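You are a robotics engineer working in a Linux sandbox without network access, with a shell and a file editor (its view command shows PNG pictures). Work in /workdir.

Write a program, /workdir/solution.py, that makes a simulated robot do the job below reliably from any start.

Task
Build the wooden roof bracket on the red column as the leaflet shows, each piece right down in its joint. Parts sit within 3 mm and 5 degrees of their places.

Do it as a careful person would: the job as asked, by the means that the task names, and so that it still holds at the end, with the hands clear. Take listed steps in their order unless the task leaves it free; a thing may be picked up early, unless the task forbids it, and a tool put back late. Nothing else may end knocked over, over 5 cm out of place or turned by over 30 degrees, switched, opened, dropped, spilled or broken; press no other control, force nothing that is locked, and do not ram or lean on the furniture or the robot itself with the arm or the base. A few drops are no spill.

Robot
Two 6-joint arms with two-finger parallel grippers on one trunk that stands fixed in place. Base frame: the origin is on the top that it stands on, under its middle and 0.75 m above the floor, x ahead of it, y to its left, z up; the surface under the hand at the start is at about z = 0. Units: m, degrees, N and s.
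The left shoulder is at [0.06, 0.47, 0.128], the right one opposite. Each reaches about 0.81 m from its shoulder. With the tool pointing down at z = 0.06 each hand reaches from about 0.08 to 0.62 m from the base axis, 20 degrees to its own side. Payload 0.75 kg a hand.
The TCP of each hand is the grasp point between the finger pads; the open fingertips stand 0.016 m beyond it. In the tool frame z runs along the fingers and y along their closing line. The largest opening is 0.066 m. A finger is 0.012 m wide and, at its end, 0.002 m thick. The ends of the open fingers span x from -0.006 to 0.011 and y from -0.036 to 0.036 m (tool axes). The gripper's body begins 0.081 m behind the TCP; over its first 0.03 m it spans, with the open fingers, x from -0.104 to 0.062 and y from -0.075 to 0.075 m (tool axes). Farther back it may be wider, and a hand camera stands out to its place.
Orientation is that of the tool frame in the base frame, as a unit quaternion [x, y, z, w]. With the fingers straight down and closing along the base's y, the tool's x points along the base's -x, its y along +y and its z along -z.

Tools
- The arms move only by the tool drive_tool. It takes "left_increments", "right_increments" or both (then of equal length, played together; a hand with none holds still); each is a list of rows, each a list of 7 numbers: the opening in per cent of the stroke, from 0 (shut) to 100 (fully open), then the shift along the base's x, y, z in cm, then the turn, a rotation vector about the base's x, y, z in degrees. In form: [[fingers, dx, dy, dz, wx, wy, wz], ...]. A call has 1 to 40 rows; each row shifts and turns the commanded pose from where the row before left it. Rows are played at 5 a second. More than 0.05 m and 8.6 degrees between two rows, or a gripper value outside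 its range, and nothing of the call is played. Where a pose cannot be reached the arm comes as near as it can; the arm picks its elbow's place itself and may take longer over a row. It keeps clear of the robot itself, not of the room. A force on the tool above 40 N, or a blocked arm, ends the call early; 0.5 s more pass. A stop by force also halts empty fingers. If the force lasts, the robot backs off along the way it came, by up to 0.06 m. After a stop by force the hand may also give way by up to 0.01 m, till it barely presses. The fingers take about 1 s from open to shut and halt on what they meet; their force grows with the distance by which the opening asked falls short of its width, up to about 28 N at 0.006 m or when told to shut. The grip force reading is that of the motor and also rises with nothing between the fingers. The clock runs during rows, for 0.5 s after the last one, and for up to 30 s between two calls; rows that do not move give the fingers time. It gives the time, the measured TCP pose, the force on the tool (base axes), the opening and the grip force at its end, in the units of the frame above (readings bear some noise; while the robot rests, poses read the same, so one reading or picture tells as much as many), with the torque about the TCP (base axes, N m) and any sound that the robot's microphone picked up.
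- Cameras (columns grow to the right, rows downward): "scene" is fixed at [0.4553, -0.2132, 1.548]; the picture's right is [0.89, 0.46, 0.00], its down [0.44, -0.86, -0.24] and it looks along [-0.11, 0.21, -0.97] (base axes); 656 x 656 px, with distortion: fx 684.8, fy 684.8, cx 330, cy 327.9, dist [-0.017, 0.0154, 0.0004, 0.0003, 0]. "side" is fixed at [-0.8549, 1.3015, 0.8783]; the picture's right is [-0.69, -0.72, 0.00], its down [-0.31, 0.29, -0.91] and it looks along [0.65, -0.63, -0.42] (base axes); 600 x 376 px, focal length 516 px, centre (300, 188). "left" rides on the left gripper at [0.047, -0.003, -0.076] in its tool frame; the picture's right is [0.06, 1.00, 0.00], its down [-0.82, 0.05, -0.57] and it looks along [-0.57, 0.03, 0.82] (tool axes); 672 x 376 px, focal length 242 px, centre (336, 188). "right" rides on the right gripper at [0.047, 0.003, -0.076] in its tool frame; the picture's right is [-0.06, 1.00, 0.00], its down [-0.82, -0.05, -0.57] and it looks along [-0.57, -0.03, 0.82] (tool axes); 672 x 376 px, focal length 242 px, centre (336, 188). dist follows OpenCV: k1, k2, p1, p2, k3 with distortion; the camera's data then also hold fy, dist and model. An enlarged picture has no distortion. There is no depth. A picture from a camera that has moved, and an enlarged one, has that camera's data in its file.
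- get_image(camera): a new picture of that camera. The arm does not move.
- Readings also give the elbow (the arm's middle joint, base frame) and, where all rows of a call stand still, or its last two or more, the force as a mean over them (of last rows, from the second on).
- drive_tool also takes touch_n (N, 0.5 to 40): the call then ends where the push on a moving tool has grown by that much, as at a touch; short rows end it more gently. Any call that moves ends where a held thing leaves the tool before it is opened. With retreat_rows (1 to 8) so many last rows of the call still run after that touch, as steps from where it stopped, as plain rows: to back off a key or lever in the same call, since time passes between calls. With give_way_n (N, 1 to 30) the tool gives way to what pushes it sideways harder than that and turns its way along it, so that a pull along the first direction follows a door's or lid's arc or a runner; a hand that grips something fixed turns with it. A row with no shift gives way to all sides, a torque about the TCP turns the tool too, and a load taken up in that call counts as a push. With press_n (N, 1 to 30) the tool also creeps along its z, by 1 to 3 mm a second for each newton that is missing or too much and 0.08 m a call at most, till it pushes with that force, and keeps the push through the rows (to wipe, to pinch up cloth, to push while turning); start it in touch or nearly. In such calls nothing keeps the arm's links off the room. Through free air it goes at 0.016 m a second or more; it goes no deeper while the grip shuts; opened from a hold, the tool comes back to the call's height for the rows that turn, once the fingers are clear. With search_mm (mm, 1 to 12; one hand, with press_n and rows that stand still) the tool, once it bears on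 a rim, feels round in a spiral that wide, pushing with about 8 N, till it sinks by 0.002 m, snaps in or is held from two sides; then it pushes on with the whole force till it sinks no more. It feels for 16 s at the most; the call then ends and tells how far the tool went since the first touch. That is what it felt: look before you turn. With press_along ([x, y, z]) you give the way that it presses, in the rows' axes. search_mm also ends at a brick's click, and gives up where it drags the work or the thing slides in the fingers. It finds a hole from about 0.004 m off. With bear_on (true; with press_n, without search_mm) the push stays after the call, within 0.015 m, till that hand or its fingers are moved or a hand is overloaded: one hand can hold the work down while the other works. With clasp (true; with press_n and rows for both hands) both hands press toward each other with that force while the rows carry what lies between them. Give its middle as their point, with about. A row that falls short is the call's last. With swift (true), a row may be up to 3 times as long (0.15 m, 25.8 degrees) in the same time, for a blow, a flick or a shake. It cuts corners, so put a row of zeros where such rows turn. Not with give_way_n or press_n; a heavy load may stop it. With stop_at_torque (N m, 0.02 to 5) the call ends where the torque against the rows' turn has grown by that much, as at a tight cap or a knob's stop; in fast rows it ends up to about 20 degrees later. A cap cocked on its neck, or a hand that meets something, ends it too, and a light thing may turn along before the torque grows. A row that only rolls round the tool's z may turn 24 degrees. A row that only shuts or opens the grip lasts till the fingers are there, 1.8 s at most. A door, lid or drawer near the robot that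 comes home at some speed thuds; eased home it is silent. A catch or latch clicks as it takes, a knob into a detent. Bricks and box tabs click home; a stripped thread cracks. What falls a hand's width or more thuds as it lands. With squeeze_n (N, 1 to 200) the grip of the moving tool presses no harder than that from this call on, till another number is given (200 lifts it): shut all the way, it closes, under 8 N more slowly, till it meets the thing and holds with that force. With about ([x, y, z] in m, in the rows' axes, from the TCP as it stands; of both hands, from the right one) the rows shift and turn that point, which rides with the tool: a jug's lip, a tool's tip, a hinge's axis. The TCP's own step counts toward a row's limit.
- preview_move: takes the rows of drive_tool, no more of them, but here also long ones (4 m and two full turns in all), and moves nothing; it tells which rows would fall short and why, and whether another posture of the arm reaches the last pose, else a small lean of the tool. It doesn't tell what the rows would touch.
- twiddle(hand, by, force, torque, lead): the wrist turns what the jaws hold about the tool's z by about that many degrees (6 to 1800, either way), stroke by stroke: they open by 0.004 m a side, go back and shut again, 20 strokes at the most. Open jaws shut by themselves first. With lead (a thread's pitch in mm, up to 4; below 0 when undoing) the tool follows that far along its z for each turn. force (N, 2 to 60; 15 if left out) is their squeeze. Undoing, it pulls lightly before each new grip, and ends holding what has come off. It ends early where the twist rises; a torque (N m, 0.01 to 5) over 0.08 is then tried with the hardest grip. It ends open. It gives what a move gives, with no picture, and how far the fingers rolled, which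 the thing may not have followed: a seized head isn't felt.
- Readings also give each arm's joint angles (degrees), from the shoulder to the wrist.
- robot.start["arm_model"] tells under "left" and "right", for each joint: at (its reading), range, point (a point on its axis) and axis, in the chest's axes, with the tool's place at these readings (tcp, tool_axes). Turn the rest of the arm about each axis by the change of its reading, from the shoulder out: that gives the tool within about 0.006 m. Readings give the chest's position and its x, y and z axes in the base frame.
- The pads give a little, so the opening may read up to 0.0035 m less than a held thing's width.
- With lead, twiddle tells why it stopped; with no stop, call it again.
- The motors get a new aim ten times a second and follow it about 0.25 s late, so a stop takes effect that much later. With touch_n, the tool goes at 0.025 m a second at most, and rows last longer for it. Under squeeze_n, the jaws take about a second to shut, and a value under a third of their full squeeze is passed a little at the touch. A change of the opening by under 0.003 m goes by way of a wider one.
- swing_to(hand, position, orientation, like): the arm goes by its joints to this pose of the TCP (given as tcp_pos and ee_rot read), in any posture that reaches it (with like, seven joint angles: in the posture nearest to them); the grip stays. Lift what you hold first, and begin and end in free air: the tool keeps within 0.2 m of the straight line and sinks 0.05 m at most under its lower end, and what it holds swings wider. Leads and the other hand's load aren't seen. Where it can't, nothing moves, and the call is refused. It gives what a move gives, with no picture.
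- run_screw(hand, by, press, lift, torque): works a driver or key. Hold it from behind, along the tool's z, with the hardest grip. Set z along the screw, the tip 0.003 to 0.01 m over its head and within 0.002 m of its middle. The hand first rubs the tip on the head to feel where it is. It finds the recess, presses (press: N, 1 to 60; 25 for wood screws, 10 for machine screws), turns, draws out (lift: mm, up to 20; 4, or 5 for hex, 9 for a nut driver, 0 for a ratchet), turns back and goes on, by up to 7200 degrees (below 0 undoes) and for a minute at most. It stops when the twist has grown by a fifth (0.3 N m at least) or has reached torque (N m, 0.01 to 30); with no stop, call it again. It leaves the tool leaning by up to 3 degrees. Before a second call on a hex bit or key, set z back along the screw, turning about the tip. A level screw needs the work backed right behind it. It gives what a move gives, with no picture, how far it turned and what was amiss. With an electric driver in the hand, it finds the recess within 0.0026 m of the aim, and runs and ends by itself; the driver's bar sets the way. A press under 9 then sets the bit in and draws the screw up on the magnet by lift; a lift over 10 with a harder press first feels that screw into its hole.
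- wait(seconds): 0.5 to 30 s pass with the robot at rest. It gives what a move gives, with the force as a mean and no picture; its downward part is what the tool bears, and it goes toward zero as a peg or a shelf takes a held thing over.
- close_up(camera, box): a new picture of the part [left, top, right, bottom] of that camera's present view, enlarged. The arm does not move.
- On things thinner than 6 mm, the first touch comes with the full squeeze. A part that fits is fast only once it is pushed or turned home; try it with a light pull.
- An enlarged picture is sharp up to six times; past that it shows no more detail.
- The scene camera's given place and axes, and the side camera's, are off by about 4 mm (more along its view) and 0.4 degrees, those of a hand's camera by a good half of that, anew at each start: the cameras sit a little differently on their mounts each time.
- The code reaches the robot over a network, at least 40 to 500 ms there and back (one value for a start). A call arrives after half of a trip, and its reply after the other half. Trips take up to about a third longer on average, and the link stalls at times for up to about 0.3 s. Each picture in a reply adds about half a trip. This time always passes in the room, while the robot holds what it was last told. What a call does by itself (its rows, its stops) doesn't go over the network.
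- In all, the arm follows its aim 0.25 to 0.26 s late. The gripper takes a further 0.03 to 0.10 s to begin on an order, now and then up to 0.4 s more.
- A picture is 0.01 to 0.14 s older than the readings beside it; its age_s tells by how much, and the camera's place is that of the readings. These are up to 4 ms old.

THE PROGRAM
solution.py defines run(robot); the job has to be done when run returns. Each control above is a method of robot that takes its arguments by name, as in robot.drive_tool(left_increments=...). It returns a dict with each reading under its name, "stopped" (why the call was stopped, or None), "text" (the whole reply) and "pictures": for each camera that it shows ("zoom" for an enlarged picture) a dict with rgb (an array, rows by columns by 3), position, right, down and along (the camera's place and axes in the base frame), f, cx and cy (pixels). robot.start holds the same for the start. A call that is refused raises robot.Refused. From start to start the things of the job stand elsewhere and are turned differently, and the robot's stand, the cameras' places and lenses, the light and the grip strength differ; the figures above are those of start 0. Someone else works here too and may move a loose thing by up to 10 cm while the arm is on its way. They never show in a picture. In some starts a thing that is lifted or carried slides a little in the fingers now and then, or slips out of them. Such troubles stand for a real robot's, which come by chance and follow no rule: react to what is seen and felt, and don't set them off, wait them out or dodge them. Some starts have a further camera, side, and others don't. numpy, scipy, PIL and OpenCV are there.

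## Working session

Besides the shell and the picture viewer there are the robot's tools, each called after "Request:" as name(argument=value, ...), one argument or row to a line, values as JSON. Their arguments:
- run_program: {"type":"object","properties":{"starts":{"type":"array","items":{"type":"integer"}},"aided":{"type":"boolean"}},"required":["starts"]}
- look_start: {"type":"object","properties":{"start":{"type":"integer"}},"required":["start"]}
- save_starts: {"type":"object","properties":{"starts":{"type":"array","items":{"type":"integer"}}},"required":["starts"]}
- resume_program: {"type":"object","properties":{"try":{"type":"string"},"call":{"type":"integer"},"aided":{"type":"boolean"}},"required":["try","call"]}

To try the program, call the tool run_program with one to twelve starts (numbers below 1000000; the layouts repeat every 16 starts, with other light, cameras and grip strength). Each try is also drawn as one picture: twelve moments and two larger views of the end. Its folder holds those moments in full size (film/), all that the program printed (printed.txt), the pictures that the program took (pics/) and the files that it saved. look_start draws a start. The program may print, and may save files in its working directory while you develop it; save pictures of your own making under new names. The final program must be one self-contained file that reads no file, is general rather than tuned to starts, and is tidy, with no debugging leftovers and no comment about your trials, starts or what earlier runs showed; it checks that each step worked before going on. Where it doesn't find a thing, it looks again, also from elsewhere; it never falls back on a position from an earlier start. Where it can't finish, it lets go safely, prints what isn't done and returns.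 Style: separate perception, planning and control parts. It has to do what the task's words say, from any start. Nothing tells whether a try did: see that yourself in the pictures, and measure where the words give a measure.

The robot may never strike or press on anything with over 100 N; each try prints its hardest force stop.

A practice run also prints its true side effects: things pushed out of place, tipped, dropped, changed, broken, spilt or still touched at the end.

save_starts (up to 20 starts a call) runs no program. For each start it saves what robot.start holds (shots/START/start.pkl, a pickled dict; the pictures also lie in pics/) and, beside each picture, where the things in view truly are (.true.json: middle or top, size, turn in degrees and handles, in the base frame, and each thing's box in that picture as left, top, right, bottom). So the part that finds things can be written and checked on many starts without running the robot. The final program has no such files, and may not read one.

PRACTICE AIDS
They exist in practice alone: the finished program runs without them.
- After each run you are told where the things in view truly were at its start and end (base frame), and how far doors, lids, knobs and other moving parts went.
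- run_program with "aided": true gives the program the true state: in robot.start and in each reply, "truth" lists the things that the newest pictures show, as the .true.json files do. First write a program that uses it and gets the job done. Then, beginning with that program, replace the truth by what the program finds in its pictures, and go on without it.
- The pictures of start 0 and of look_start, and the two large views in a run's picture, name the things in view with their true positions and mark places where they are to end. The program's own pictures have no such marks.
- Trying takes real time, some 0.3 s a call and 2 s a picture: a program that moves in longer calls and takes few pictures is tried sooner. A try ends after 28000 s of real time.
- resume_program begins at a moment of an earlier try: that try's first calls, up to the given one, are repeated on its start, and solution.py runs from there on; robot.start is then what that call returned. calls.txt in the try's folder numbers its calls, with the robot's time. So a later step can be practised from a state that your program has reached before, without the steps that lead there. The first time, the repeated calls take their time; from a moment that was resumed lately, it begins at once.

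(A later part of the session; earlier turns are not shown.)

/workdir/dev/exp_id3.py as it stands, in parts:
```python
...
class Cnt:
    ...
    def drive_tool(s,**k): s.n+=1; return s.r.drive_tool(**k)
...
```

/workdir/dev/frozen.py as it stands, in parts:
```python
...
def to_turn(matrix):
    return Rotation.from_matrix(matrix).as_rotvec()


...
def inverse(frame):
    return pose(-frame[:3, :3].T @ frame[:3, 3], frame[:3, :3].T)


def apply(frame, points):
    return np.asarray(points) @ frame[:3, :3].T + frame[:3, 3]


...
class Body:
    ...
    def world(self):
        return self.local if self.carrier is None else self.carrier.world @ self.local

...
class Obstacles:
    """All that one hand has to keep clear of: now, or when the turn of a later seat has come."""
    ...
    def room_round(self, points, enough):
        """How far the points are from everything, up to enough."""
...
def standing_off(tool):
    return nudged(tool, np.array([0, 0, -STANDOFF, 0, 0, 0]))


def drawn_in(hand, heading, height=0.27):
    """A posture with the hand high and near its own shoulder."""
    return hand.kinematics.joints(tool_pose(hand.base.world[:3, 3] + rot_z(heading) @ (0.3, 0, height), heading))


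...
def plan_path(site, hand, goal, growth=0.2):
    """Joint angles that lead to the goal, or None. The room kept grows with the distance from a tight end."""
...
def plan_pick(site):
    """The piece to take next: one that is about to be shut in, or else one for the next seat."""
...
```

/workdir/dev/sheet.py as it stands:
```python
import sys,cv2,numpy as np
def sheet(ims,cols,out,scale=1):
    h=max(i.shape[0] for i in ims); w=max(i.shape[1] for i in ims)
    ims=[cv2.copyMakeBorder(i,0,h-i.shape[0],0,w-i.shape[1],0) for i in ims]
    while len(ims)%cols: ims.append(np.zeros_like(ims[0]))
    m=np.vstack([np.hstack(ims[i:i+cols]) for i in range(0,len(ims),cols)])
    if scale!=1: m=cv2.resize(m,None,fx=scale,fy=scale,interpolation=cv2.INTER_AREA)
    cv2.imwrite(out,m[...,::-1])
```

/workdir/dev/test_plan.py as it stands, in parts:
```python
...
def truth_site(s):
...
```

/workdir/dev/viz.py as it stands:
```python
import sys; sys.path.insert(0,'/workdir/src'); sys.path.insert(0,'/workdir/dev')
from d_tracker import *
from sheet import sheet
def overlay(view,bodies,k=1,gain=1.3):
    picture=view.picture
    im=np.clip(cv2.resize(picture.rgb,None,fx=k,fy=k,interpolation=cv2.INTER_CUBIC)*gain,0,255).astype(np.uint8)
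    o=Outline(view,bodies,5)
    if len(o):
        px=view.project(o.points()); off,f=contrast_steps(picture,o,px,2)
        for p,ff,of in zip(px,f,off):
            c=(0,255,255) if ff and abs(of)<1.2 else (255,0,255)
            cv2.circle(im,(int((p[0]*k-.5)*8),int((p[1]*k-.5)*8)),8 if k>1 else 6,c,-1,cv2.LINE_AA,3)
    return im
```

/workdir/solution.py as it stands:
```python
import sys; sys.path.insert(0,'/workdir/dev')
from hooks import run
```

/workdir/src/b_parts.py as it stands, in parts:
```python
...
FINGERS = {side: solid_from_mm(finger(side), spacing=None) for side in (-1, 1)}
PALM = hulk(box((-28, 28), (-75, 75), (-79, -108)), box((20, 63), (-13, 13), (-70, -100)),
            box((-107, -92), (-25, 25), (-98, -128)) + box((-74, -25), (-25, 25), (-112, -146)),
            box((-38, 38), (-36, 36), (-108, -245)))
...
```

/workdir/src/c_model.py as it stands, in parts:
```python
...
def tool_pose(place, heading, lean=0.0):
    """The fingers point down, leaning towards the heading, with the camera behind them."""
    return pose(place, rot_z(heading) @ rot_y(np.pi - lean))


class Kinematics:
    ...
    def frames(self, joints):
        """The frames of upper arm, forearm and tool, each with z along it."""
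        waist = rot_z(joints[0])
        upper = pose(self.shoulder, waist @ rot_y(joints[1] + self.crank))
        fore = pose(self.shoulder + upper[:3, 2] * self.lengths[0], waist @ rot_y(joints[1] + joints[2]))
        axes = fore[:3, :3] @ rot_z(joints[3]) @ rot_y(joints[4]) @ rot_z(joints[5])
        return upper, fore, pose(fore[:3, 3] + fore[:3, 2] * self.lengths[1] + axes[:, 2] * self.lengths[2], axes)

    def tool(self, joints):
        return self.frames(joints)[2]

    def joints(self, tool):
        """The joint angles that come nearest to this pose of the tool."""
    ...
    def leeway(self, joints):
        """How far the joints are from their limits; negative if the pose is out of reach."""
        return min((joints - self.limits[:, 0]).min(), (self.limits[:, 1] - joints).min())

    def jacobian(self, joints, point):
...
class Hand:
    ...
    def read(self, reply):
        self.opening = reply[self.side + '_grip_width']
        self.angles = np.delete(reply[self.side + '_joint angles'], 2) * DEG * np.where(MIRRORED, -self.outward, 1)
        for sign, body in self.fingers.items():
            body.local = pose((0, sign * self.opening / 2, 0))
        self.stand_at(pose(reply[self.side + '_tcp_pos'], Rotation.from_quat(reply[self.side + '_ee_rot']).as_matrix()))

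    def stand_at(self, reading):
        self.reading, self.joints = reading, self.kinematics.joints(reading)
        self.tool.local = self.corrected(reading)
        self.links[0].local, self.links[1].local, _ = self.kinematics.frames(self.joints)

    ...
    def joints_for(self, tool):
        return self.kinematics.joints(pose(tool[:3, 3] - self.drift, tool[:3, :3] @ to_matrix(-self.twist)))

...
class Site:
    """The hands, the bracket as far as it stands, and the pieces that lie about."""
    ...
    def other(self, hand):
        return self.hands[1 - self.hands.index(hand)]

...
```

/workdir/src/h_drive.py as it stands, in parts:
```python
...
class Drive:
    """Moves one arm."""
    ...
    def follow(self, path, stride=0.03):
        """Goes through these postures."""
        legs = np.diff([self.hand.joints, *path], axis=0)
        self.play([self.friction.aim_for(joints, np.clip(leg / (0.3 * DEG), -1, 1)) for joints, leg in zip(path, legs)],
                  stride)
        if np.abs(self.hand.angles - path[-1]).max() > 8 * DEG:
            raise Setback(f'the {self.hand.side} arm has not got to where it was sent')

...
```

```bash
cd /workdir; grep -E "SETBACK|PICK|PUT|FIT|TEXT|FOUND|down at|END" runs/027_start8/log.txt | cut -c1-260
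```

```text
c12 v1 FOUND 13 missing {'small block': 1, 'blue beam': 1} tilted []
c14 v3 FOUND 13 missing {'small block': 1, 'blue beam': 1} tilted []
c16 v5 FOUND 13 missing {'small block': 1, 'blue beam': 1} tilted []
c18 v7 FOUND 13 missing {'small block': 1, 'blue beam': 1} tilted []
c20 v9 FOUND 13 missing {'small block': 1, 'blue beam': 1} tilted []
c22 v11 FOUND 13 missing {'small block': 1, 'blue beam': 1} tilted []
c24 v13 FOUND 14 missing {'blue beam': 1} tilted []
c26 v15 FOUND 14 missing {'blue beam': 1} tilted []
c28 v17 FOUND 14 missing {'blue beam': 1} tilted []
c30 v19 FOUND 14 missing {'blue beam': 1} tilted []
c32 v21 FOUND 14 missing {'blue beam': 1} tilted []
c34 v23 FOUND 14 missing {'blue beam': 1} tilted []
c36 v25 FOUND 14 missing {'blue beam': 1} tilted []
c36 PICK left large block [312. -133.3 17.6] cost 3.5 tool z [19.6 0. -53.8] t 86
c47 FIT left 1 large block [317.2 164.1 85. ] cost 0.7
c78 PICK left short green arm [345.1 545.8 12.3] cost 3.6 tool z [ 0. 0. -57.3] t 133
c86 FIT left 2 short green arm [317.2 163.6 106.5] cost 0.8
c108 PICK left short blue arm [298.8 370.1 17.2] cost 3.4 tool z [ 9.9 0. -56.4] t 162
c117 FIT left 3 short blue arm [317.1 164.4 106.1] cost 1.0
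c149 PICK left small block [327.7 31.6 10.4] cost 2.4 tool z [ 0. 0. -57.3] t 199
c159 FIT left 4 small block [348.8 124.1 128. ] cost 0.8
c179 PICK left small block [211.3 -56.6 12. ] cost 3.2 tool z [ 9.9 0. -56.4] t 237
c189 FIT left 5 small block [285. 203.6 128.4] cost 0.6
c220 PICK left small block [40.3 -88.1 10.6] cost 3.4 tool z [ 0. 0. -57.3] t 288
c229 FIT left 6 small block [356.9 195.7 128.5] cost 0.8
c249 PICK left small block [27.2 81.9 11.7] cost 4.1 tool z [28.6 0. -49.6] t 332
c253 TEXT left hand out of reach, approached as far as the arm can: row 4 (row 4: the arm would meet the robot's body; short by 0.013 m and 2.0 degrees) | left joints allow a turn about the tool's z of: [0.0, -180.0]
c255 TEXT left hand out of reach, approached as far as the arm can: row 1 (row 1: the arm would meet the robot's body; short by 0.003 m and 1.0 degrees) | left joints allow a turn about the tool's z of: [0.0, 0.0]
c256 TEXT left hand out of reach, approached as far as the arm can: row 1 (row 1: the arm would meet the robot's body; short by 0.005 m and 1.0 degrees) | left joints allow a turn about the tool's z of: [0.0, 0.0]
c257 TEXT left hand out of reach, approached as far as the arm can: row 1 (row 1: the arm would meet the robot's body; short by 0.003 m and 0.0 degrees) | left joints allow a turn about the tool's z of: [0.0, 0.0]
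c259 TEXT left hand out of reach, approached as far as the arm can: row 1 (row 1: the arm would meet the robot's body; short by 0.008 m and 1.0 degrees) | left joints allow a turn about the tool's z of: [0.0, 0.0]
c260 TEXT left hand out of reach, approached as far as the arm can: row 1 (row 1: the arm would meet the robot's body; short by 0.005 m and 3.0 degrees) | left joints allow a turn about the tool's z of: [0.0, 0.0]
c261 TEXT left hand out of reach, approached as far as the arm can: row 1 (row 1: the arm would meet the robot's body; short by 0.006 m and 1.0 degrees) | left joints allow a turn about the tool's z of: [0.0, 0.0]
c262 TEXT left hand out of reach, approached as far as the arm can: row 1 (row 1: the arm would meet the robot's body; short by 0.005 m and 1.0 degrees) | left joints allow a turn about the tool's z of: [0.0, 0.0]
c263 TEXT left hand out of reach, approached as far as the arm can: row 1 (row 1: the arm would meet the robot's body; short by 0.007 m and 1.0 degrees) | left joints allow a turn about the tool's z of: [0.0, 0.0]
c264 SETBACK the small block was missed
c265 PICK right small block [ 81.4 -281.8 11.6] cost 4.2 tool z [36.8 0. -43.9] t 355
c271 TEXT right hand out of reach, approached as far as the arm can: row 1 (row 1: the arm would meet the robot's body; short by 0.003 m and 0.0 degrees) | right joints allow a turn about the tool's z of: [140.0, 0.0]
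c273 TEXT right hand out of reach, approached as far as the arm can: row 1 (row 1: the arm would meet the robot's body; short by 0.005 m and 1.0 degrees) | right joints allow a turn about the tool's z of: [140.0, 0.0]
c274 TEXT right hand out of reach, approached as far as the arm can: row 1 (row 1: the arm would meet the robot's body; short by 0.004 m and 1.0 degrees) | right joints allow a turn about the tool's z of: [140.0, 0.0]
c278 FIT right 7 small block [277. 132.6 128.3] cost 1.3
c279 SETBACK the left arm has not got to where it was sent
c282 SETBACK the left arm has not got to where it was sent
c282 FIT right 7 small block [282.1 132.6 127.3] cost 1.3
c316 PICK left long green arm [299.7 419.3 14.3] cost 3.4 tool z [ 0. 0. -57.3] t 410
c317 SETBACK the left arm has not got to where it was sent
c317 PICK left long green arm [299.7 419.3 14.3] cost 3.4 tool z [ 0. 0. -57.3] t 414
c333 FIT left 8 long green arm [322.4 164.7 140.1] cost 0.8
c338 SETBACK the left arm has not got to where it was sent
c338 FIT left 8 long green arm [322.1 164.1 140. ] cost 0.8
c644 SETBACK the long green arm does not go into its joint
c645 FIT left 8 long green arm [322.4 164.2 140.1] cost 2.6
c951 SETBACK the long green arm does not go into its joint
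c952 FIT left 8 long green arm [322.4 164.1 140.1] cost 4.5
c1258 SETBACK the long green arm does not go into its joint
c1259 FIT left 8 long green arm [322.5 164.2 140.1] cost 6.3
c1565 SETBACK the long green arm does not go into its joint
c1566 FIT left 8 long green arm [322.4 164.2 140.1] cost 8.1
c1872 SETBACK the long green arm does not go into its joint
c1873 FIT left 8 long green arm [322.4 164.2 140.1] cost 9.9
c2168 SETBACK the long green arm does not go into its joint
c2169 PUT left
c2192 down at [196. 127.3 14. ]
c2193 SETBACK the left arm has not got to where it was sent
c2194 END cpu 134.543305311 built 7 t 1805.6
```

```bash
cd /workdir; awk '{c=substr($1,2)+0} c>=278 && c<=400' runs/027_start8/log.txt | cut -c1-200 | head -70; ls runs/027_start8 | grep -v '^v'; sed -n '278,284p;336,345p' runs/027_start8/calls.txt | cut -c1-300
```

```text
c278 v83 inhand 0.97 pad [-6.6 -0. 25.4] axis z [37.5 1.3 -43.3] w 27.1
c278 FIT right 7 small block [277. 132.6 128.3] cost 1.3
c279 SETBACK the left arm has not got to where it was sent
c280 travel right off [-45.4 18.6 -2.6]
c281 v84 F r d[-18 -1 5] t[-3 -1 1] held 0.95 built 0.92 ERR [37.3 -52.6 44.9 -8.1 0.7 7.4] L[-0.8 0.5 0.6]
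c282 SETBACK the left arm has not got to where it was sent
c282 FIT right 7 small block [282.1 132.6 127.3] cost 1.3
c283 travel right off [16.1 -3.9 -0.2]
c284 v85 F r d[-15 0 5] t[-3 0 0] held 0.91 built 0.91 ERR [-11. 14.7 39.2 -2. 1.6 -1.7] L[0.1 0.2 1.1]
c288 v86 F held 0.90 l d[-4 0 -3] t[0 0 1] built 0.90 ERR [-9.2 16.1 21.5 -1.4 0.7 -1.3] L[0.1 0.7 0.7]
c292 settle 4 True [-0.6 -0.5 -0.9 0.6 0.6 -0.1]
c294 v87 held 0.91 built 0.93 ERR [0.5 0.9 9.9 -1.1 0.1 0.1] L[-0.2 0.5 0.4]
c300 settle 6 True [-0.4 -0.4 -0.6 1. 0.8 -0.6]
c302 v88 held 0.91 built 0.93 ERR [0. 0.9 9.6 -1.4 -0.5 0.8] L[-0.4 0.4 0.4]
c304 settle 2 True [-0.6 0.7 -0.4 1. 0.9 -0.6]
c306 v89 held 0.90 built 0.93 ERR [0.2 0.4 9.3 -1.3 -0.8 0.8] L[-0.5 0.4 0.4]
c310 sink 4 True 0.4
c312 v90 held 0.88 built 0.90 ERR [0.9 0.2 1.9 -0.7 -1.1 0.4] L[-0.4 0.2 0.6]
c312 sink 0 True 0.3
c316 v91 built 0.93 SEAT [0.1 0. 0.1 -0. -0.5 0.1] 0.94 each 51/77 231/262 206/215 179/186 249/263 269/282 169/177 310/328 L[-0.2 0.3 0.4]
c316 PICK left long green arm [299.7 419.3 14.3] cost 3.4 tool z [ 0. 0. -57.3] t 410
c317 SETBACK the left arm has not got to where it was sent
c317 PICK left long green arm [299.7 419.3 14.3] cost 3.4 tool z [ 0. 0. -57.3] t 414
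c318 travel left off [26.4 -10.2 29.9]
c319 v92 F l d[-6 1 -3] t[0 1 0] loose 0.94 built 0.26 L[-0.2 0.3 0.4]
c321 v93 loose 0.95 built 0.41 L[-0.2 0.3 0.4]
c325 settle 4 False [4.3 1.3 3.7 1. -2. 0.6]
c330 settle 4 False [3.5 0.6 6.4 1.1 -1.3 0.4]
c333 v94 inhand 0.81 pad [-21.4 -0.1 21.4] axis z [-5.1 -0.5 -57.1] w 15.2
c333 FIT left 8 long green arm [322.4 164.7 140.1] cost 0.8
c334 travel right off [27.2 -4. 8. ]
c335 travel left off [45.8 3.3 4. ]
c336 v95 F l d[-4 -4 1] t[0 1 2] held 0.82 built 0.83 ERR [-28.6 -36.4 50.5 -0.3 7.1 -3.1] L[-0.4 -0.1 0.1]
c338 SETBACK the left arm has not got to where it was sent
c338 FIT left 8 long green arm [322.1 164.1 140. ] cost 0.8
c339 travel left off [16.1 -12.8 14.1]
c340 v96 F l d[-4 -4 1] t[0 1 1] held 0.79 built 0.81 ERR [-17.3 -5.1 58.3 -1.2 5.4 0.4] L[-0.3 -0.1 0.2]
c344 v97 F held 0.92 r d[-20 -3 1] t[-2 0 2] built 0.90 ERR [-6.7 -2. 42.7 0.3 5.1 -0.1] L[-0.2 -0.3 0.1]
c356 settle 12 False [10.4 5.2 -3.4 -0.2 1.5 -0.4]
c358 v98 held 0.78 built 0.91 ERR [-4.8 -2.6 16.4 0.7 0.1 0.5] L[-0.1 -0.2 -0.1]
c370 settle 12 False [6.3 1.9 -2.9 -0.7 1.2 0.2]
c372 v99 held 0.83 built 0.91 ERR [-2.5 -0.8 15.5 0.9 0.3 -0. ] L[-0.2 -0.2 -0.1]
c384 settle 12 False [7.3 1.2 -3.6 -0.8 1.2 0.1]
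c386 v100 held 0.82 built 0.92 ERR [-3.2 -0.4 16.6 1. 0.5 -0. ] L[-0.1 -0.3 -0.2]
c398 settle 12 False [7.7 3.7 -3.4 -0.9 1. 0.1]
c400 v101 held 0.83 built 0.91 ERR [-3.4 -1.8 16.4 1.1 0.6 0.1] L[-0.2 -0.2 -0.1]
calls.txt
film
film.png
log.txt
pics
printed.txt
solution.py
truth.pkl
278 368.4 s close_up
279 376.9 s drive_tool
280 382.9 s drive_tool
281 383.0 s close_up
282 386.5 s drive_tool
283 388.3 s drive_tool
284 388.4 s close_up
336 438.2 s close_up
337 446.2 s drive_tool
338 447.6 s drive_tool
339 448.6 s drive_tool
340 448.7 s close_up
341 450.2 s drive_tool
342 451.5 s drive_tool
343 451.6 s close_up
344 451.7 s close_up
345 453.2 s drive_tool
```

View /workdir/runs/027_start8/film.png

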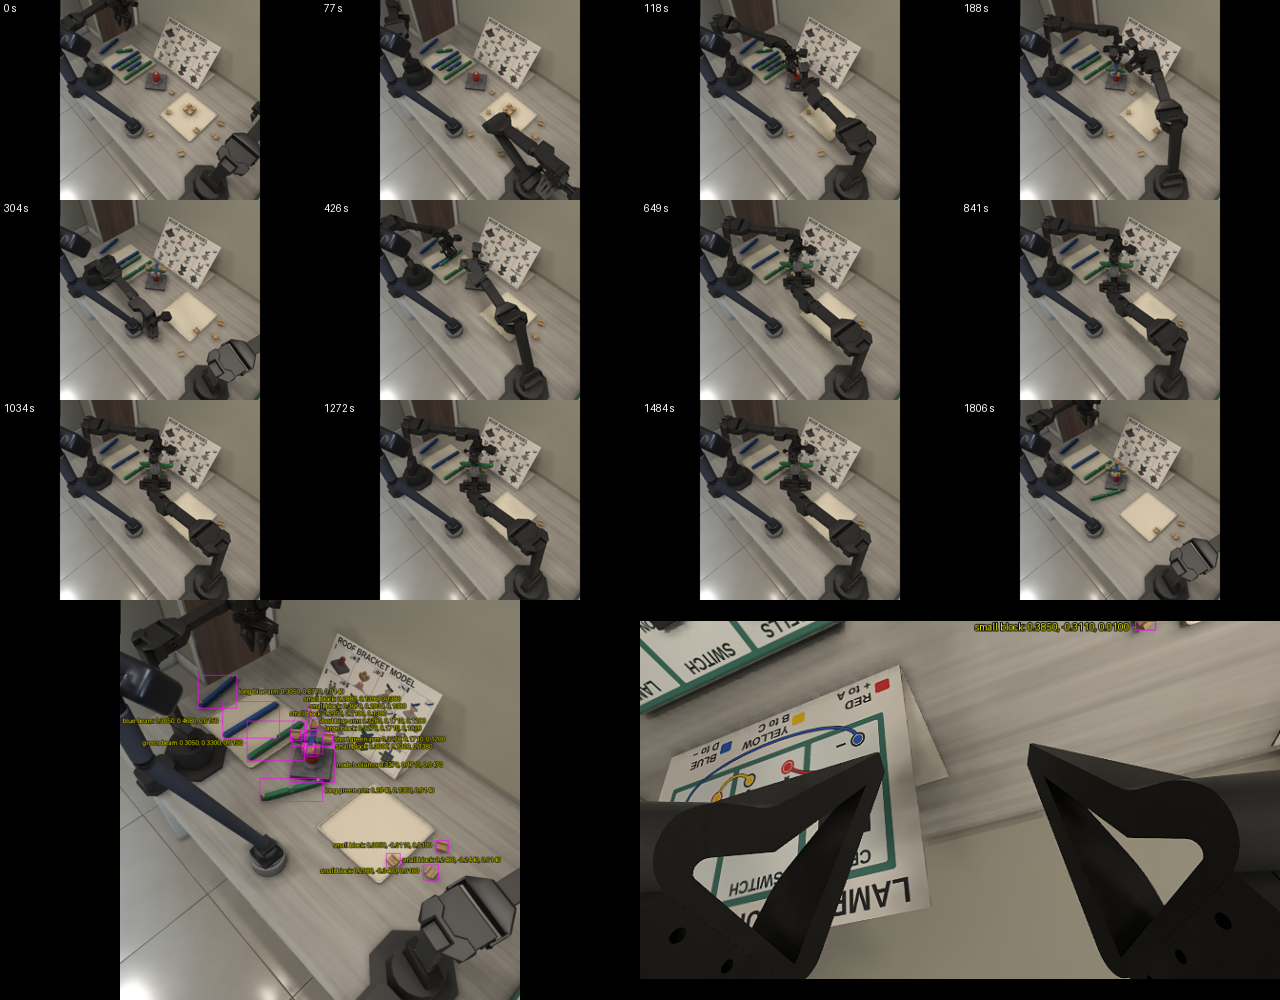

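```bash
cd /workdir; cat dev/test_plan.py | head -50; python3 - <<'EOF'
import pickle
s=pickle.load(open('/workdir/shots/0/start.pkl','rb'))
import numpy as np
np.set_printoptions(precision=3,suppress=True,linewidth=200)
m=s['arm_model']['right']
for k,v in m.items(): print(k,np.array(v).tolist())
print(s['text'][:1500])
EOF
```

```text
import sys,pickle,json,time; sys.path.insert(0,'/workdir/src')
from g_planner import *
np.set_printoptions(precision=2,suppress=True,linewidth=200)
KINDS={k.name:k for k in [LARGE,SMALL]+sum(BARS,[])}
def truth_site(s):
    d=pickle.load(open(f'/workdir/shots/{s}/start.pkl','rb')); S=Site(d); seen=[]
    import glob
    for s2 in (s%16,s%16+16):
      for f in glob.glob(f'/workdir/shots/{s2}/pics/*.true.json'):
        for t in json.load(open(f))['things']:
            if any(norm(np.array(t['centre'])-c)<.01 for c in seen): continue
            seen.append(np.array(t['centre'])); F=pose((*t['centre'][:2],t['foot_top_z'][0]),rot_z(t['yaw']*DEG))
            if t['name']=='model column': S.seats[0].piece=Piece(COLUMN,pose(F[:3,3],rot_z(90*DEG+wrap(t['yaw']*DEG,90*DEG))))
            elif t['name'] in KINDS: S.loose.append(Piece(KINDS[t['name']],F))
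    S.rough[:]=0
    l=pickle.load(open('/workdir/dev/leaflets.pkl','rb'))[s%16]; S.leaflet=Body(pose((*l[:2],0),rot_z(l[2])),LEAFLET)
    return S
if __name__=='__main__':
  for s in map(int,sys.argv[1:]):
    S=truth_site(s); out=[]; t0=time.time()
    for h in S.hands: h.stand_at(h.kinematics.tool(drawn_in(h,h.outward*20*DEG)))
    print('start',s,len(S.loose),'missing',{k.name:v for k,v in S.missing().items()})
    for seat in S.seats[1:]:
        txt=''
        for _ in range(5):
            p=plan_pick(S)
            if not p: txt+='NOPICK'+str([(q.world[:3,3],yaw_of(q.world)/DEG,[round(best_reach(Obstacles(S,h,[q],False),q.kind,q.world,hold,True).cost,1) for h in S.hands for hold,c in holds(q.kind)]) for q in S.loose if q.kind is seat.kind]); break
            h=p.hand; S.loose.remove(p.piece); h.held=p.piece; p.piece.carrier=h.tool; p.piece.local=inverse(p.hold); p.piece.hand_to(None); h.take(p.piece); p.hold=inverse(p.piece.local)
            txt+='%s%d/%d'%(h.side[0].upper(),round(np.arcsin(p.hold[0,2]+p.hold[1,2])/DEG),round(p.hold[0,3]/MM))+('X' if abs(p.hold[0,1])>.7 else '')
            d=p.piece.kind is seat.kind and plan_delivery(S,h,seat)
            if d:
                q0=h.joints; q=swung_up(h,h.joints_for(d.frame@d.hold),.04); h.stand_at(h.kinematics.tool(q)); w=plan_watch(S,h,seat); h.stand_at(h.kinematics.tool(q0))
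                txt+='(%.1f)'%(p.cost); h.give_up(); break
            r=plan_relay(S,h,p.piece,p.hold,S.seat_for(p.piece.kind)); h.give_up(); p.piece.local=r.frame; S.loose.append(p.piece); txt+='>'
        seat.piece=Piece(seat.kind,seat.home); seat.piece.carrier=seat.carrier.piece
        out.append(txt)
    print('  ',' '.join(out),'%.0fs'%(time.time()-t0))
at [0.08, -3.78, 0.0, 99.21, -0.15, 85.45, 0.01]
range [[-175.0, 175.0], [-104.0, 70.0], [0.0, 0.0], [2.0, 178.0], [-175.0, 175.0], [-105.0, 126.0], [-175.0, 175.0]]
point [[0.06, -0.47, -0.048], [0.06, -0.47, 0.0], [0.06, -0.47, 0.0], [0.0996, -0.4699, 0.3033], [0.2987, -0.4696, 0.2844], [0.3983, -0.4695, 0.2749], [0.3967, -0.4698, 0.1702]]
axis [[0.0, 0.0, 1.0], [-0.0015, 1.0, 0.0], [0.0, 0.0, 0.0], [-0.0015, 1.0, 0.0], [0.9955, 0.0015, -0.0946], [-0.0017, 1.0, -0.0026], [-0.0154, -0.0026, -0.9999]]
slides [False, False, False, False, False, False, False]
tcp [0.3953, -0.47, 0.0752]
tool_axes [[-0.9999, -0.0008, 0.0146], [-0.0008, 1.0, -0.0026], [-0.0146, -0.0026, -0.9999]]
t: 0.0
left_tcp_pos: [0.3481, 0.3707, 0.3144]
left_ee_rot: [0.0, 1.0, 0.003, -0.005]
left_force: [-0.2, 0.0, -0.8]
left_ft_torque: [0.01, -0.04, 0.0]
left_grip_width: 0.0662
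left_grasp_force: 0.1
left_joint angles: [19.1, -7.8, 0.0, 82.1, -0.1, 106.4, 19.0]
left_elbow: [0.0771, 0.465, 0.432]
right_tcp_pos: [0.3954, -0.47, 0.2032]
right_ee_rot: [0.0, 1.0, -0.001, -0.007]
right_force: [-0.4, 0.2, -0.3]
right_ft_torque: [0.03, -0.02, 0.01]
right_grip_width: 0.0659
right_grasp_force: 0.1
right_joint angles: [0.1, -3.8, 0.0, 99.2, -0.1, 85.5, 0.0]
right_elbow: [0.1009, -0.4691, 0.4316]
chest position: [-0.0001, 0.0002, 0.128]
chest axes: [[1.0, 0.0, 0.0], [0.0, 1.0, 0.0], [0.0, 0.0, 1.0]]
```

```bash
cd /workdir; cat > /tmp/t.py <<'EOF'
import sys; sys.path.insert(0,'/workdir/dev')
from test_plan import *
S=truth_site(0)
for h in S.hands: h.stand_at(h.kinematics.tool(drawn_in(h,h.outward*100*DEG)))
p=plan_pick(S); h=p.hand
print(h.kinematics.limits/DEG, h.kinematics.crank/DEG)
g=h.joints_for(standing_off(p.frame@p.hold)); print(h.side,g/DEG, h.joints_for(p.frame@p.hold)/DEG)
print(np.array(plan_path(S,h,g))/DEG)
EOF
python3 /tmp/t.py
```

```text
[[-170.    170.  ]
 [ -99.     65.  ]
 [  26.22  173.  ]
 [-170.    170.  ]
 [  12.    121.  ]
 [-170.    170.  ]] 11.218704103276476
right [ 18.58  24.22  91.92   8.31  34.48 -15.04] [ 19.13  33.09  86.78   8.69  30.71 -15.18]
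[[-100.    -10.82   93.96   -0.     96.86    0.  ]
 [-100.     -9.39   84.72   -0.    104.67   -0.  ]
 [-100.    -54.77   84.72   -0.    104.67   -0.  ]
 [  18.58    4.97   89.41    7.43   39.25  -13.94]
 [  18.58   21.92   89.41    7.43   39.25  -13.94]
 [  18.58   24.22   91.92    8.31   34.48  -15.04]]
```

```bash
cd /workdir; python3 - <<'EOF'
def sub(path, old, new):
    s=open(path).read(); assert s.count(old)==1,(path,old,s.count(old)); open(path,'w').write(s.replace(old,new))
sub('src/c_model.py','''        """How far the joints are from their limits; negative if the pose is out of reach."""
        return min((joints - self.limits[:, 0]).min(), (self.limits[:, 1] - joints).min())
''','''        """How far the joints are from their limits, and the wrist from the waist's axis; negative out of reach."""
        radius = self.lengths[:2] @ np.sin([joints[1] + self.crank, joints[1] + joints[2]])
        return min((joints - self.limits[:, 0]).min(), (self.limits[:, 1] - joints).min(), 4 * (radius - 0.11))
''')
EOF
cat > dev/exp_body.py <<'EOF'
import sys,pickle; sys.path.insert(0,'/workdir/src')
from h_drive import *
np.set_printoptions(precision=1,suppress=True,linewidth=200)
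def row(a,b): return [100,*(b[:3,3]-a[:3,3])*100,*to_turn(b[:3,:3]@a[:3,:3].T)/DEG]
def run(robot):
    S=Site(robot.start); D={h:Drive(robot,h) for h in S.hands}; out=[]
    rng=np.random.default_rng(int(abs(S.hands[0].reading[0,3])*1e4))
    for h in S.hands: D[h].follow([drawn_in(h,h.outward*30*DEG)])
    shown=0
    for h in S.hands:
        d=D[h]; d.follow([drawn_in(h,-h.outward*45*DEG)]); O=Obstacles(S,h); n=0
        while n<330:
            c=[(0,0),h.base.world[:2,3],S.other(h).base.world[:2,3]][rng.choice(3,p=[.55,.35,.1])]
            a=rng.uniform(-np.pi*.6,np.pi*.6); r=rng.uniform(.06,.26)
            p=np.r_[c+r*np.array([np.cos(a),np.sin(a)]),rng.choice([.02,.02,.07,.2])]
            if p[0]<0 or abs(p[1])>.55: continue
            T=tool_pose(p,rng.uniform(-np.pi,np.pi),rng.uniform(-24,45)*DEG); q=h.kinematics.joints(T)
            if h.kinematics.leeway(q)<0: continue
            room=O.room_round(np.vstack([apply(T,PALM.skin),apply(T,FINGERS[1].skin+(0,.025,0)),apply(T,FINGERS[-1].skin-(0,.025,0))]),.1)
            if not -.01<room<.07: continue
            q1=q.copy(); q1[:3]=d.aim[:3]
            way=[d.command]+[h.kinematics.tool(x) for x in list(np.linspace(d.aim,q1,5)[1:])+list(np.linspace(q1,q,4)[1:])]
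            try: t=robot.preview_move(**{h.side+'_increments':[row(a,b) for a,b in zip(way,way[1:])]})['text']
            except robot.Refused as e: t='REFUSED '+str(e)
            out.append((h.side,q,room,t)); n+=1
            if shown<3 and 'body' in t: print(t[:500]); shown+=1
        d.follow([drawn_in(h,h.outward*30*DEG)])
    pickle.dump(out,open('out.pkl','wb'))
    # what becomes of the command after a short row
    h=S.hands[0]; d=D[h]; d.follow([drawn_in(h,-45*DEG),h.kinematics.joints(tool_pose((.16,.15,.25),-60*DEG))])
    def go(rows):
        r=robot.drive_tool(left_increments=rows); print(np.array(r['left_tcp_pos'])*1000,r['stopped'],[l[:150] for l in r['text'].split('\n') if 'short' in l]); return r
    go([[100,0,0,0,0,0,0]]); r=go([[100,-2,-1.5,0,0,0,0]]*7); print([k for k in r.keys() if not k.startswith(('left','right'))]); go([[100,0,0,0,0,0,0]]);  go([[100,2,1.5,0,0,0,0]]*7)
EOF
echo "import sys; sys.path.insert(0,'/workdir/dev')
from exp_body import run" > solution.py
```

```text
(no output)
```

Request:
run_program(
  starts=[1,2],
  aided=true,
)

```text
start 1: the program ran to its end; ended at 110 s after 671 calls; force stops 0; side effects: none; picture: runs/028_start1/film.png
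truly, at the start (base frame, m): model column middle [0.293, 0.042, 0.047], turned -156.0 degrees; large block middle [0.338, -0.24, 0.021], turned 130.0 degrees; short green arm middle [0.278, 0.408, 0.018], turned 1.0 degrees; short blue arm middle [0.281, 0.27, 0.018], turned 1.0 degrees; small block middle [0.352, -0.316, 0.014], turned 149.0 degrees; small block middle [0.248, -0.42, 0.01], turned 19.0 degrees; small block middle [0.335, 0.156, 0.01], turned 176.0 degrees; small block middle [0.488, -0.275, 0.01], turned 173.0 degrees; long green arm middle [0.28, 0.316, 0.018], turned 1.0 degrees; long blue arm middle [0.356, 0.571, 0.014], turned 171.0 degrees; small block middle [0.168, 0.017, 0.01], turned -50.0 degrees; small block middle [0.476, -0.389, 0.01], turned 179.0 degrees; small block middle [0.045, -0.305, 0.01], turned -102.0 degrees; small block middle [0.094, -0.189, 0.01], turned 172.0 degrees; green beam middle [0.282, 0.224, 0.015], turned 1.0 degrees; blue beam middle [0.287, 0.361, 0.015], turned 1.0 degrees
truly, at the end (base frame, m): model column middle [0.293, 0.042, 0.047], turned -156.0 degrees; large block middle [0.338, -0.24, 0.021], turned 130.0 degrees; short green arm middle [0.278, 0.408, 0.018], turned 1.0 degrees; short blue arm middle [0.281, 0.27, 0.018], turned 1.0 degrees; small block middle [0.352, -0.316, 0.014], turned 149.0 degrees; small block middle [0.248, -0.42, 0.01], turned 19.0 degrees; small block middle [0.335, 0.156, 0.01], turned 176.0 degrees; small block middle [0.488, -0.275, 0.01], turned 173.0 degrees; long green arm middle [0.28, 0.316, 0.018], turned 1.0 degrees; long blue arm middle [0.356, 0.571, 0.014], turned 171.0 degrees; small block middle [0.168, 0.017, 0.01], turned -50.0 degrees; small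 block middle [0.476, -0.389, 0.01], turned 179.0 degrees; small block middle [0.045, -0.305, 0.01], turned -102.0 degrees; small block middle [0.094, -0.189, 0.01], turned 172.0 degrees; green beam middle [0.282, 0.224, 0.015], turned 1.0 degrees; blue beam middle [0.287, 0.361, 0.015], turned 1.0 degrees
left hand would fall short: row 7 (row 7: the arm would meet the robot's body; short by 0.006 m and 1.0 degrees; no clear posture reaches the last pose from here; it does with the tool turned by [21.0, 20.0, 8.0] degrees about the base axes)
left hand would fall short: row 7 (row 7: the arm would meet the robot's body; short by 0.014 m and 2.0 degrees; no clear posture reaches the last pose from here; it does with the tool turned by [-27.0, 2.0, 14.0] degrees about the base axes)
left hand would fall short: row 7 (row 7: the arm would meet the robot's body; short by 0.01 m and 1.0 degrees; no clear posture reaches the last pose from here; it does with the tool turned by [12.0, 8.0, 5.0] degrees about the base axes)
[161.3 149.7 247.1] None []
[ 20.8  43.4 245.5] None []
['stopped', 'text', 't', 'chest position', 'chest axes', 'truth', 'pictures']
[ 20.9  42.8 245.6] None []
[160.8 145.9 244.2] None []

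start 2: the program ran to its end; ended at 306 s after 671 calls; force stops 0; side effects: none; picture: runs/028_start2/film.png
truly, at the start (base frame, m): model column middle [0.328, -0.041, 0.047], turned -94.0 degrees; large block middle [0.28, -0.224, 0.021], turned -122.0 degrees; short green arm middle [0.355, 0.364, 0.018], turned 0.0 degrees; short blue arm middle [0.359, 0.521, 0.014], turned -171.0 degrees; small block middle [0.167, -0.266, 0.01], turned 51.0 degrees; small block middle [0.444, -0.443, 0.01], turned -155.0 degrees; small block middle [0.541, -0.299, 0.01], turned 70.0 degrees; small block middle [0.06, -0.083, 0.01], turned 154.0 degrees; long green arm middle [0.345, 0.218, 0.018], turned 2.0 degrees; long blue arm middle [0.355, 0.41, 0.018], turned 0.0 degrees; small block middle [0.49, -0.361, 0.01], turned -112.0 degrees; small block middle [0.439, -0.217, 0.014], turned 130.0 degrees; small block middle [0.386, -0.277, 0.014], turned 48.0 degrees; small block middle [0.431, -0.124, 0.01], turned -172.0 degrees; green beam middle [0.187, 0.135, 0.011], turned -20.0 degrees; blue beam middle [0.355, 0.318, 0.015], turned 0.0 degrees
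truly, at the end (base frame, m): model column middle [0.328, -0.041, 0.047], turned -94.0 degrees; large block middle [0.28, -0.224, 0.021], turned -122.0 degrees; short green arm middle [0.355, 0.364, 0.018], turned 0.0 degrees; short blue arm middle [0.359, 0.521, 0.014], turned -171.0 degrees; small block middle [0.167, -0.266, 0.01], turned 51.0 degrees; small block middle [0.444, -0.443, 0.01], turned -155.0 degrees; small block middle [0.541, -0.299, 0.01], turned 70.0 degrees; small block middle [0.06, -0.083, 0.01], turned 154.0 degrees; long green arm middle [0.345, 0.218, 0.018], turned 2.0 degrees; long blue arm middle [0.355, 0.41, 0.018], turned 0.0 degrees; small block middle [0.49, -0.361, 0.01], turned -112.0 degrees; small block middle [0.439, -0.217, 0.014], turned 130.0 degrees; small block middle [0.386, -0.277, 0.014], turned 48.0 degrees; small block middle [0.431, -0.124, 0.01], turned -172.0 degrees; green beam middle [0.187, 0.135, 0.011], turned -20.0 degrees; blue beam middle [0.355, 0.318, 0.015], turned 0.0 degrees
left hand would fall short: row 7 (row 7: the arm would meet the robot's body; short by 0.025 m and 3.0 degrees; no clear posture reaches the last pose from here; it does with the tool turned by [-7.0, 11.0, 7.0] degrees about the base axes)
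left hand would fall short: row 7 (row 7: the arm would meet the robot's body; short by 0.021 m and 3.0 degrees; no clear posture reaches the last pose from here)
left hand would fall short: row 7 (row 7: the arm would meet the robot's body; short by 0.025 m and 3.0 degrees; no clear posture reaches the last pose from here; it does with the tool turned by [10.0, 28.0, 1.0] degrees about the base axes)
[157.6 149.5 247.9] None []
[ 21.8  44.2 247.1] None []
['stopped', 'text', 't', 'chest position', 'chest axes', 'truth', 'pictures']
[ 21.9  43.5 247.3] None []
[161.6 146.5 246.3] None []
```

```bash
cd /workdir; cat > /tmp/t.py <<'EOF'
import sys,re; sys.path.insert(0,'/workdir/dev')
from test_plan import *
from collections import Counter
for s in (1,2):
    S=truth_site(s); out=pickle.load(open(f'runs/028_start{s}/out.pkl','rb'))
    print(Counter(re.sub(r'[-\d.]+','#',t)[:90] for _,_,_,t in out).most_common(8))
    rows=[]
    for side,q,room,t in out:
        h=S.hands[side=='right']; _,F,T=h.kinematics.frames(q)
        if 'REFUSED' in t: continue
        bad='body' in t
        if 'short' in t and not bad: continue
        pts={'fing':np.vstack([apply(T,FINGERS[1].skin+(0,.033,0)),apply(T,FINGERS[-1].skin-(0,.033,0))]),'palm':apply(T,PALM.skin),'link':apply(F,LINK.skin)}
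        g={(k,n):b.solid.gap(apply(inverse(b.world),p)).min() for k,p in pts.items() for n,b in zip(('pole','own','oth'),(S.fixtures[0],h.base,S.other(h).base))}
        k=min(g,key=g.get); rows.append((k,g[k],bad))
    for k in sorted({r[0] for r in rows}):
        a=np.array([(r[1]*1000,r[2]) for r in rows if r[0]==k])
        print(k,' '.join('%d:%d/%d'%(lo,a[(a[:,0]>=lo)&(a[:,0]<lo+8),1].sum(),((a[:,0]>=lo)&(a[:,0]<lo+8)).sum()) for lo in range(-8,72,8)))
EOF
python3 /tmp/t.py
```

```text
[('every row is in reach', 559), ("left hand would fall short: row # (row #: the arm would meet the robot's body; short by # ", 52), ("right hand would fall short: row # (row #: the arm would meet the robot's body; short by #", 49)]
('fing', 'own') -8:2/2 0:5/5 8:5/5 16:8/16 24:1/17 32:0/44 40:0/21 48:0/17 56:0/16 64:0/12
('fing', 'pole') -8:15/15 0:16/25 8:3/13 16:0/13 24:0/9 32:0/8 40:0/13 48:0/8 56:0/10 64:0/6
('link', 'own') -8:0/0 0:0/0 8:0/0 16:0/0 24:0/0 32:0/0 40:0/0 48:0/0 56:0/0 64:0/0
('link', 'pole') -8:2/2 0:1/1 8:0/2 16:0/0 24:0/5 32:0/0 40:0/1 48:0/1 56:0/0 64:0/0
('palm', 'own') -8:6/6 0:11/14 8:8/15 16:0/10 24:2/17 32:0/8 40:0/6 48:0/9 56:0/13 64:0/14
('palm', 'pole') -8:4/7 0:5/18 8:1/23 16:0/31 24:0/34 32:0/26 40:0/13 48:0/25 56:0/27 64:0/21
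[('every row is in reach', 555), ("left hand would fall short: row # (row #: the arm would meet the robot's body; short by # ", 54), ("right hand would fall short: row # (row #: the arm would meet the robot's body; short by #", 50), ('right hand would fall short: row # (row #: the arm is stretched; short by # m and # degree', 1)]
('fing', 'own') -8:2/2 0:9/9 8:8/9 16:5/6 24:2/11 32:1/48 40:0/16 48:0/18 56:0/22 64:0/15
('fing', 'pole') -8:19/19 0:12/17 8:7/16 16:0/24 24:0/10 32:0/11 40:0/16 48:0/14 56:0/11 64:0/7
('link', 'pole') -8:2/2 0:0/0 8:0/0 16:0/1 24:0/3 32:0/1 40:0/1 48:0/0 56:0/1 64:0/0
('palm', 'own') -8:4/4 0:10/13 8:1/6 16:2/8 24:0/8 32:0/9 40:0/10 48:0/4 56:0/8 64:0/12
('palm', 'pole') -8:8/12 0:5/21 8:1/20 16:0/21 24:0/30 32:0/28 40:0/19 48:0/21 56:0/24 64:0/34
```

```bash
cd /workdir; cat dev/show.py; python3 dev/show.py 027:8 1 3 5 7 9 11 2>&1 | tail -2; ls runs/027_start8/ | grep -E "find|map" | head -8
```

```text
import sys,glob,cv2; sys.path.insert(0,'/workdir/dev')
from sheet import sheet
d=glob.glob('/workdir/runs/%03d_start%s'%(int(sys.argv[1].split(':')[0]),sys.argv[1].split(':')[1] if ':' in sys.argv[1] else '*'))[0]
ims=[]
for n in sys.argv[2:]:
    for f in glob.glob(d+'/v%03d_*.jpg'%int(n)):
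        im=cv2.imread(f)[...,::-1]
        if im.shape[0]>400: im=cv2.resize(im,None,fx=376/im.shape[0],fy=376/im.shape[0],interpolation=cv2.INTER_AREA)
        ims+=[im[:,i:i+672] for i in range(0,im.shape[1],672)]
sheet(ims,2,'/tmp/a.png',0.85 if len(ims)>4 else 1)
v001_find.jpg
v001_map.png
v003_find.jpg
v003_map.png
v005_find.jpg
v005_map.png
v007_find.jpg
v007_map.png
```

View /tmp/a.png

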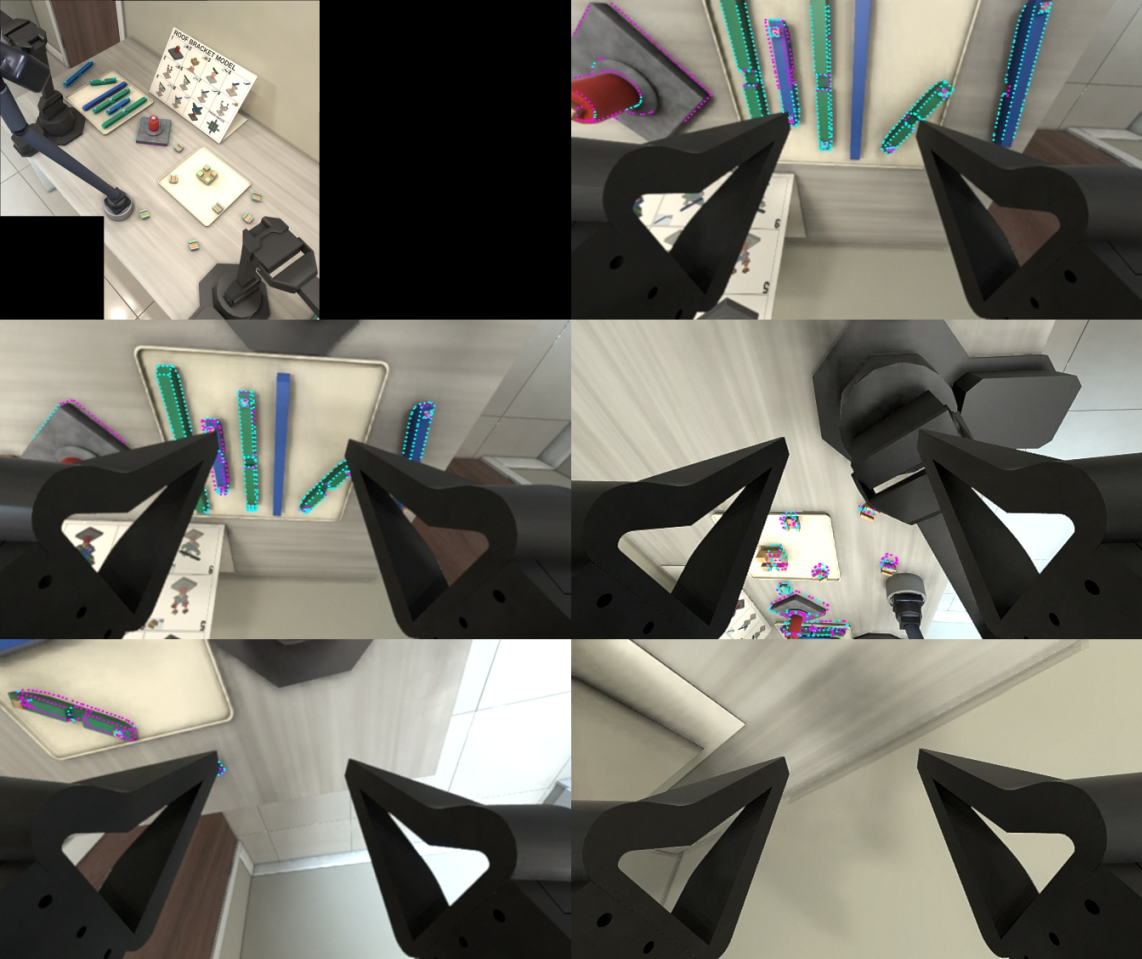

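```bash
cd /workdir; ls runs/027_start8/pics | head -12; ls runs/027_start8/pics | wc -l; du -sh runs/027_start8 runs; df -h /workdir | tail -1; cat runs/027_start8/pics/$(ls runs/027_start8/pics | grep json | sed -n 8p) | head -c 700; cat dev/test_find.py | head -40
```

```text
000_left.json
000_left.png
000_right.json
000_right.png
000_scene.json
000_scene.png
000_side.json
000_side.png
001_zoom.json
001_zoom.png
002_zoom.json
002_zoom.png
852
167M	runs/027_start8
1003M	runs
/dev/vda        252G  2.8G   79G   4% /
{"position": [-0.2325, -0.4567, 1.0245], "right": [0.7255, -0.6883, 0.0], "down": [-0.5706, -0.6015, -0.5591], "along": [0.3848, 0.4056, -0.8291], "f": 1834.4, "cx": 939.5, "cy": 327.9, "age_s": 0.056}from viz import *
from d_finder import *
import pickle,glob,json,time
np.set_printoptions(precision=3,suppress=True,linewidth=220)
ims=[]
for f in sorted(glob.glob('/workdir/runs/01[67]_start*/out.pkl')):
    s=int(f.split('start')[1].split('/')[0])
    if len(sys.argv)>1 and str(s) not in sys.argv[1:]: continue
    o=pickle.load(open(f,'rb')); t0=time.time()
    truth=json.load(open(f'/workdir/shots/{s}/pics/000_scene.true.json'))['things']
    pic=Picture(stitched([d for b,d in o['tiles']]),np.zeros(2)); view=View(pic,Body(pic.camera),[])
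    pic.grey=table_grey(view)
    leaf=find_leaflet(view); t1=time.time(); DEBUG.clear()
    found,ov=find_pieces(view,[COLUMN,LARGE,SMALL]+sum(BARS,[]),[leaf]); t2=time.time()
    err=[]; bad=[]; left=list(truth)
    for p in found:
        t=min(left,key=lambda t:norm(p.middle-t['centre'])); d=(p.middle-t['centre'])/MM; dy=wrap(yaw_of(p.world)-t['yaw']*DEG,2*np.pi/p.kind.symmetry)/DEG
        if norm(d)>30 or p.kind.name not in t['name'] or abs(dy)>4: bad.append((p.kind.name,t['name'],d,round(dy)))
        else: err.append(np.r_[d,dy])
        if norm(d)<=30: left.remove(t)
    err=np.array(err); sh=[d[1] for d in DEBUG if d[1]>.45 and d[2]*d[3]>.6]
    print(s,'%.1f %.1f'%(t1-t0,t2-t1),leaf.world[:2,3],round(yaw_of(leaf.world)/DEG),'n',len(found),'minshare %.2f'%min(sh),'mincover %.2f'%min(d[2]*d[3] for d in DEBUG if d[1]>.45 and d[2]*d[3]>.6),'BAD',bad,'MISS',[(t['name'],t['centre'][:2]) for t in left],'REJ',[(d[0],np.round(d[1:4],2),d[4][:2]) for d in DEBUG if not(d[1]>.45 and d[2]*d[3]>.6)])
    im=overlay(view,found); cv2.polylines(im,[view.project(apply(leaf.world,SHEET)).astype(np.int32)],True,(255,0,0),4); ims.append(cv2.resize(im,(420,420),interpolation=cv2.INTER_AREA) if len(sys.argv)==1 else im)
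sheet(ims,5 if len(sys.argv)==1 else 1,'/tmp/a.png')
```

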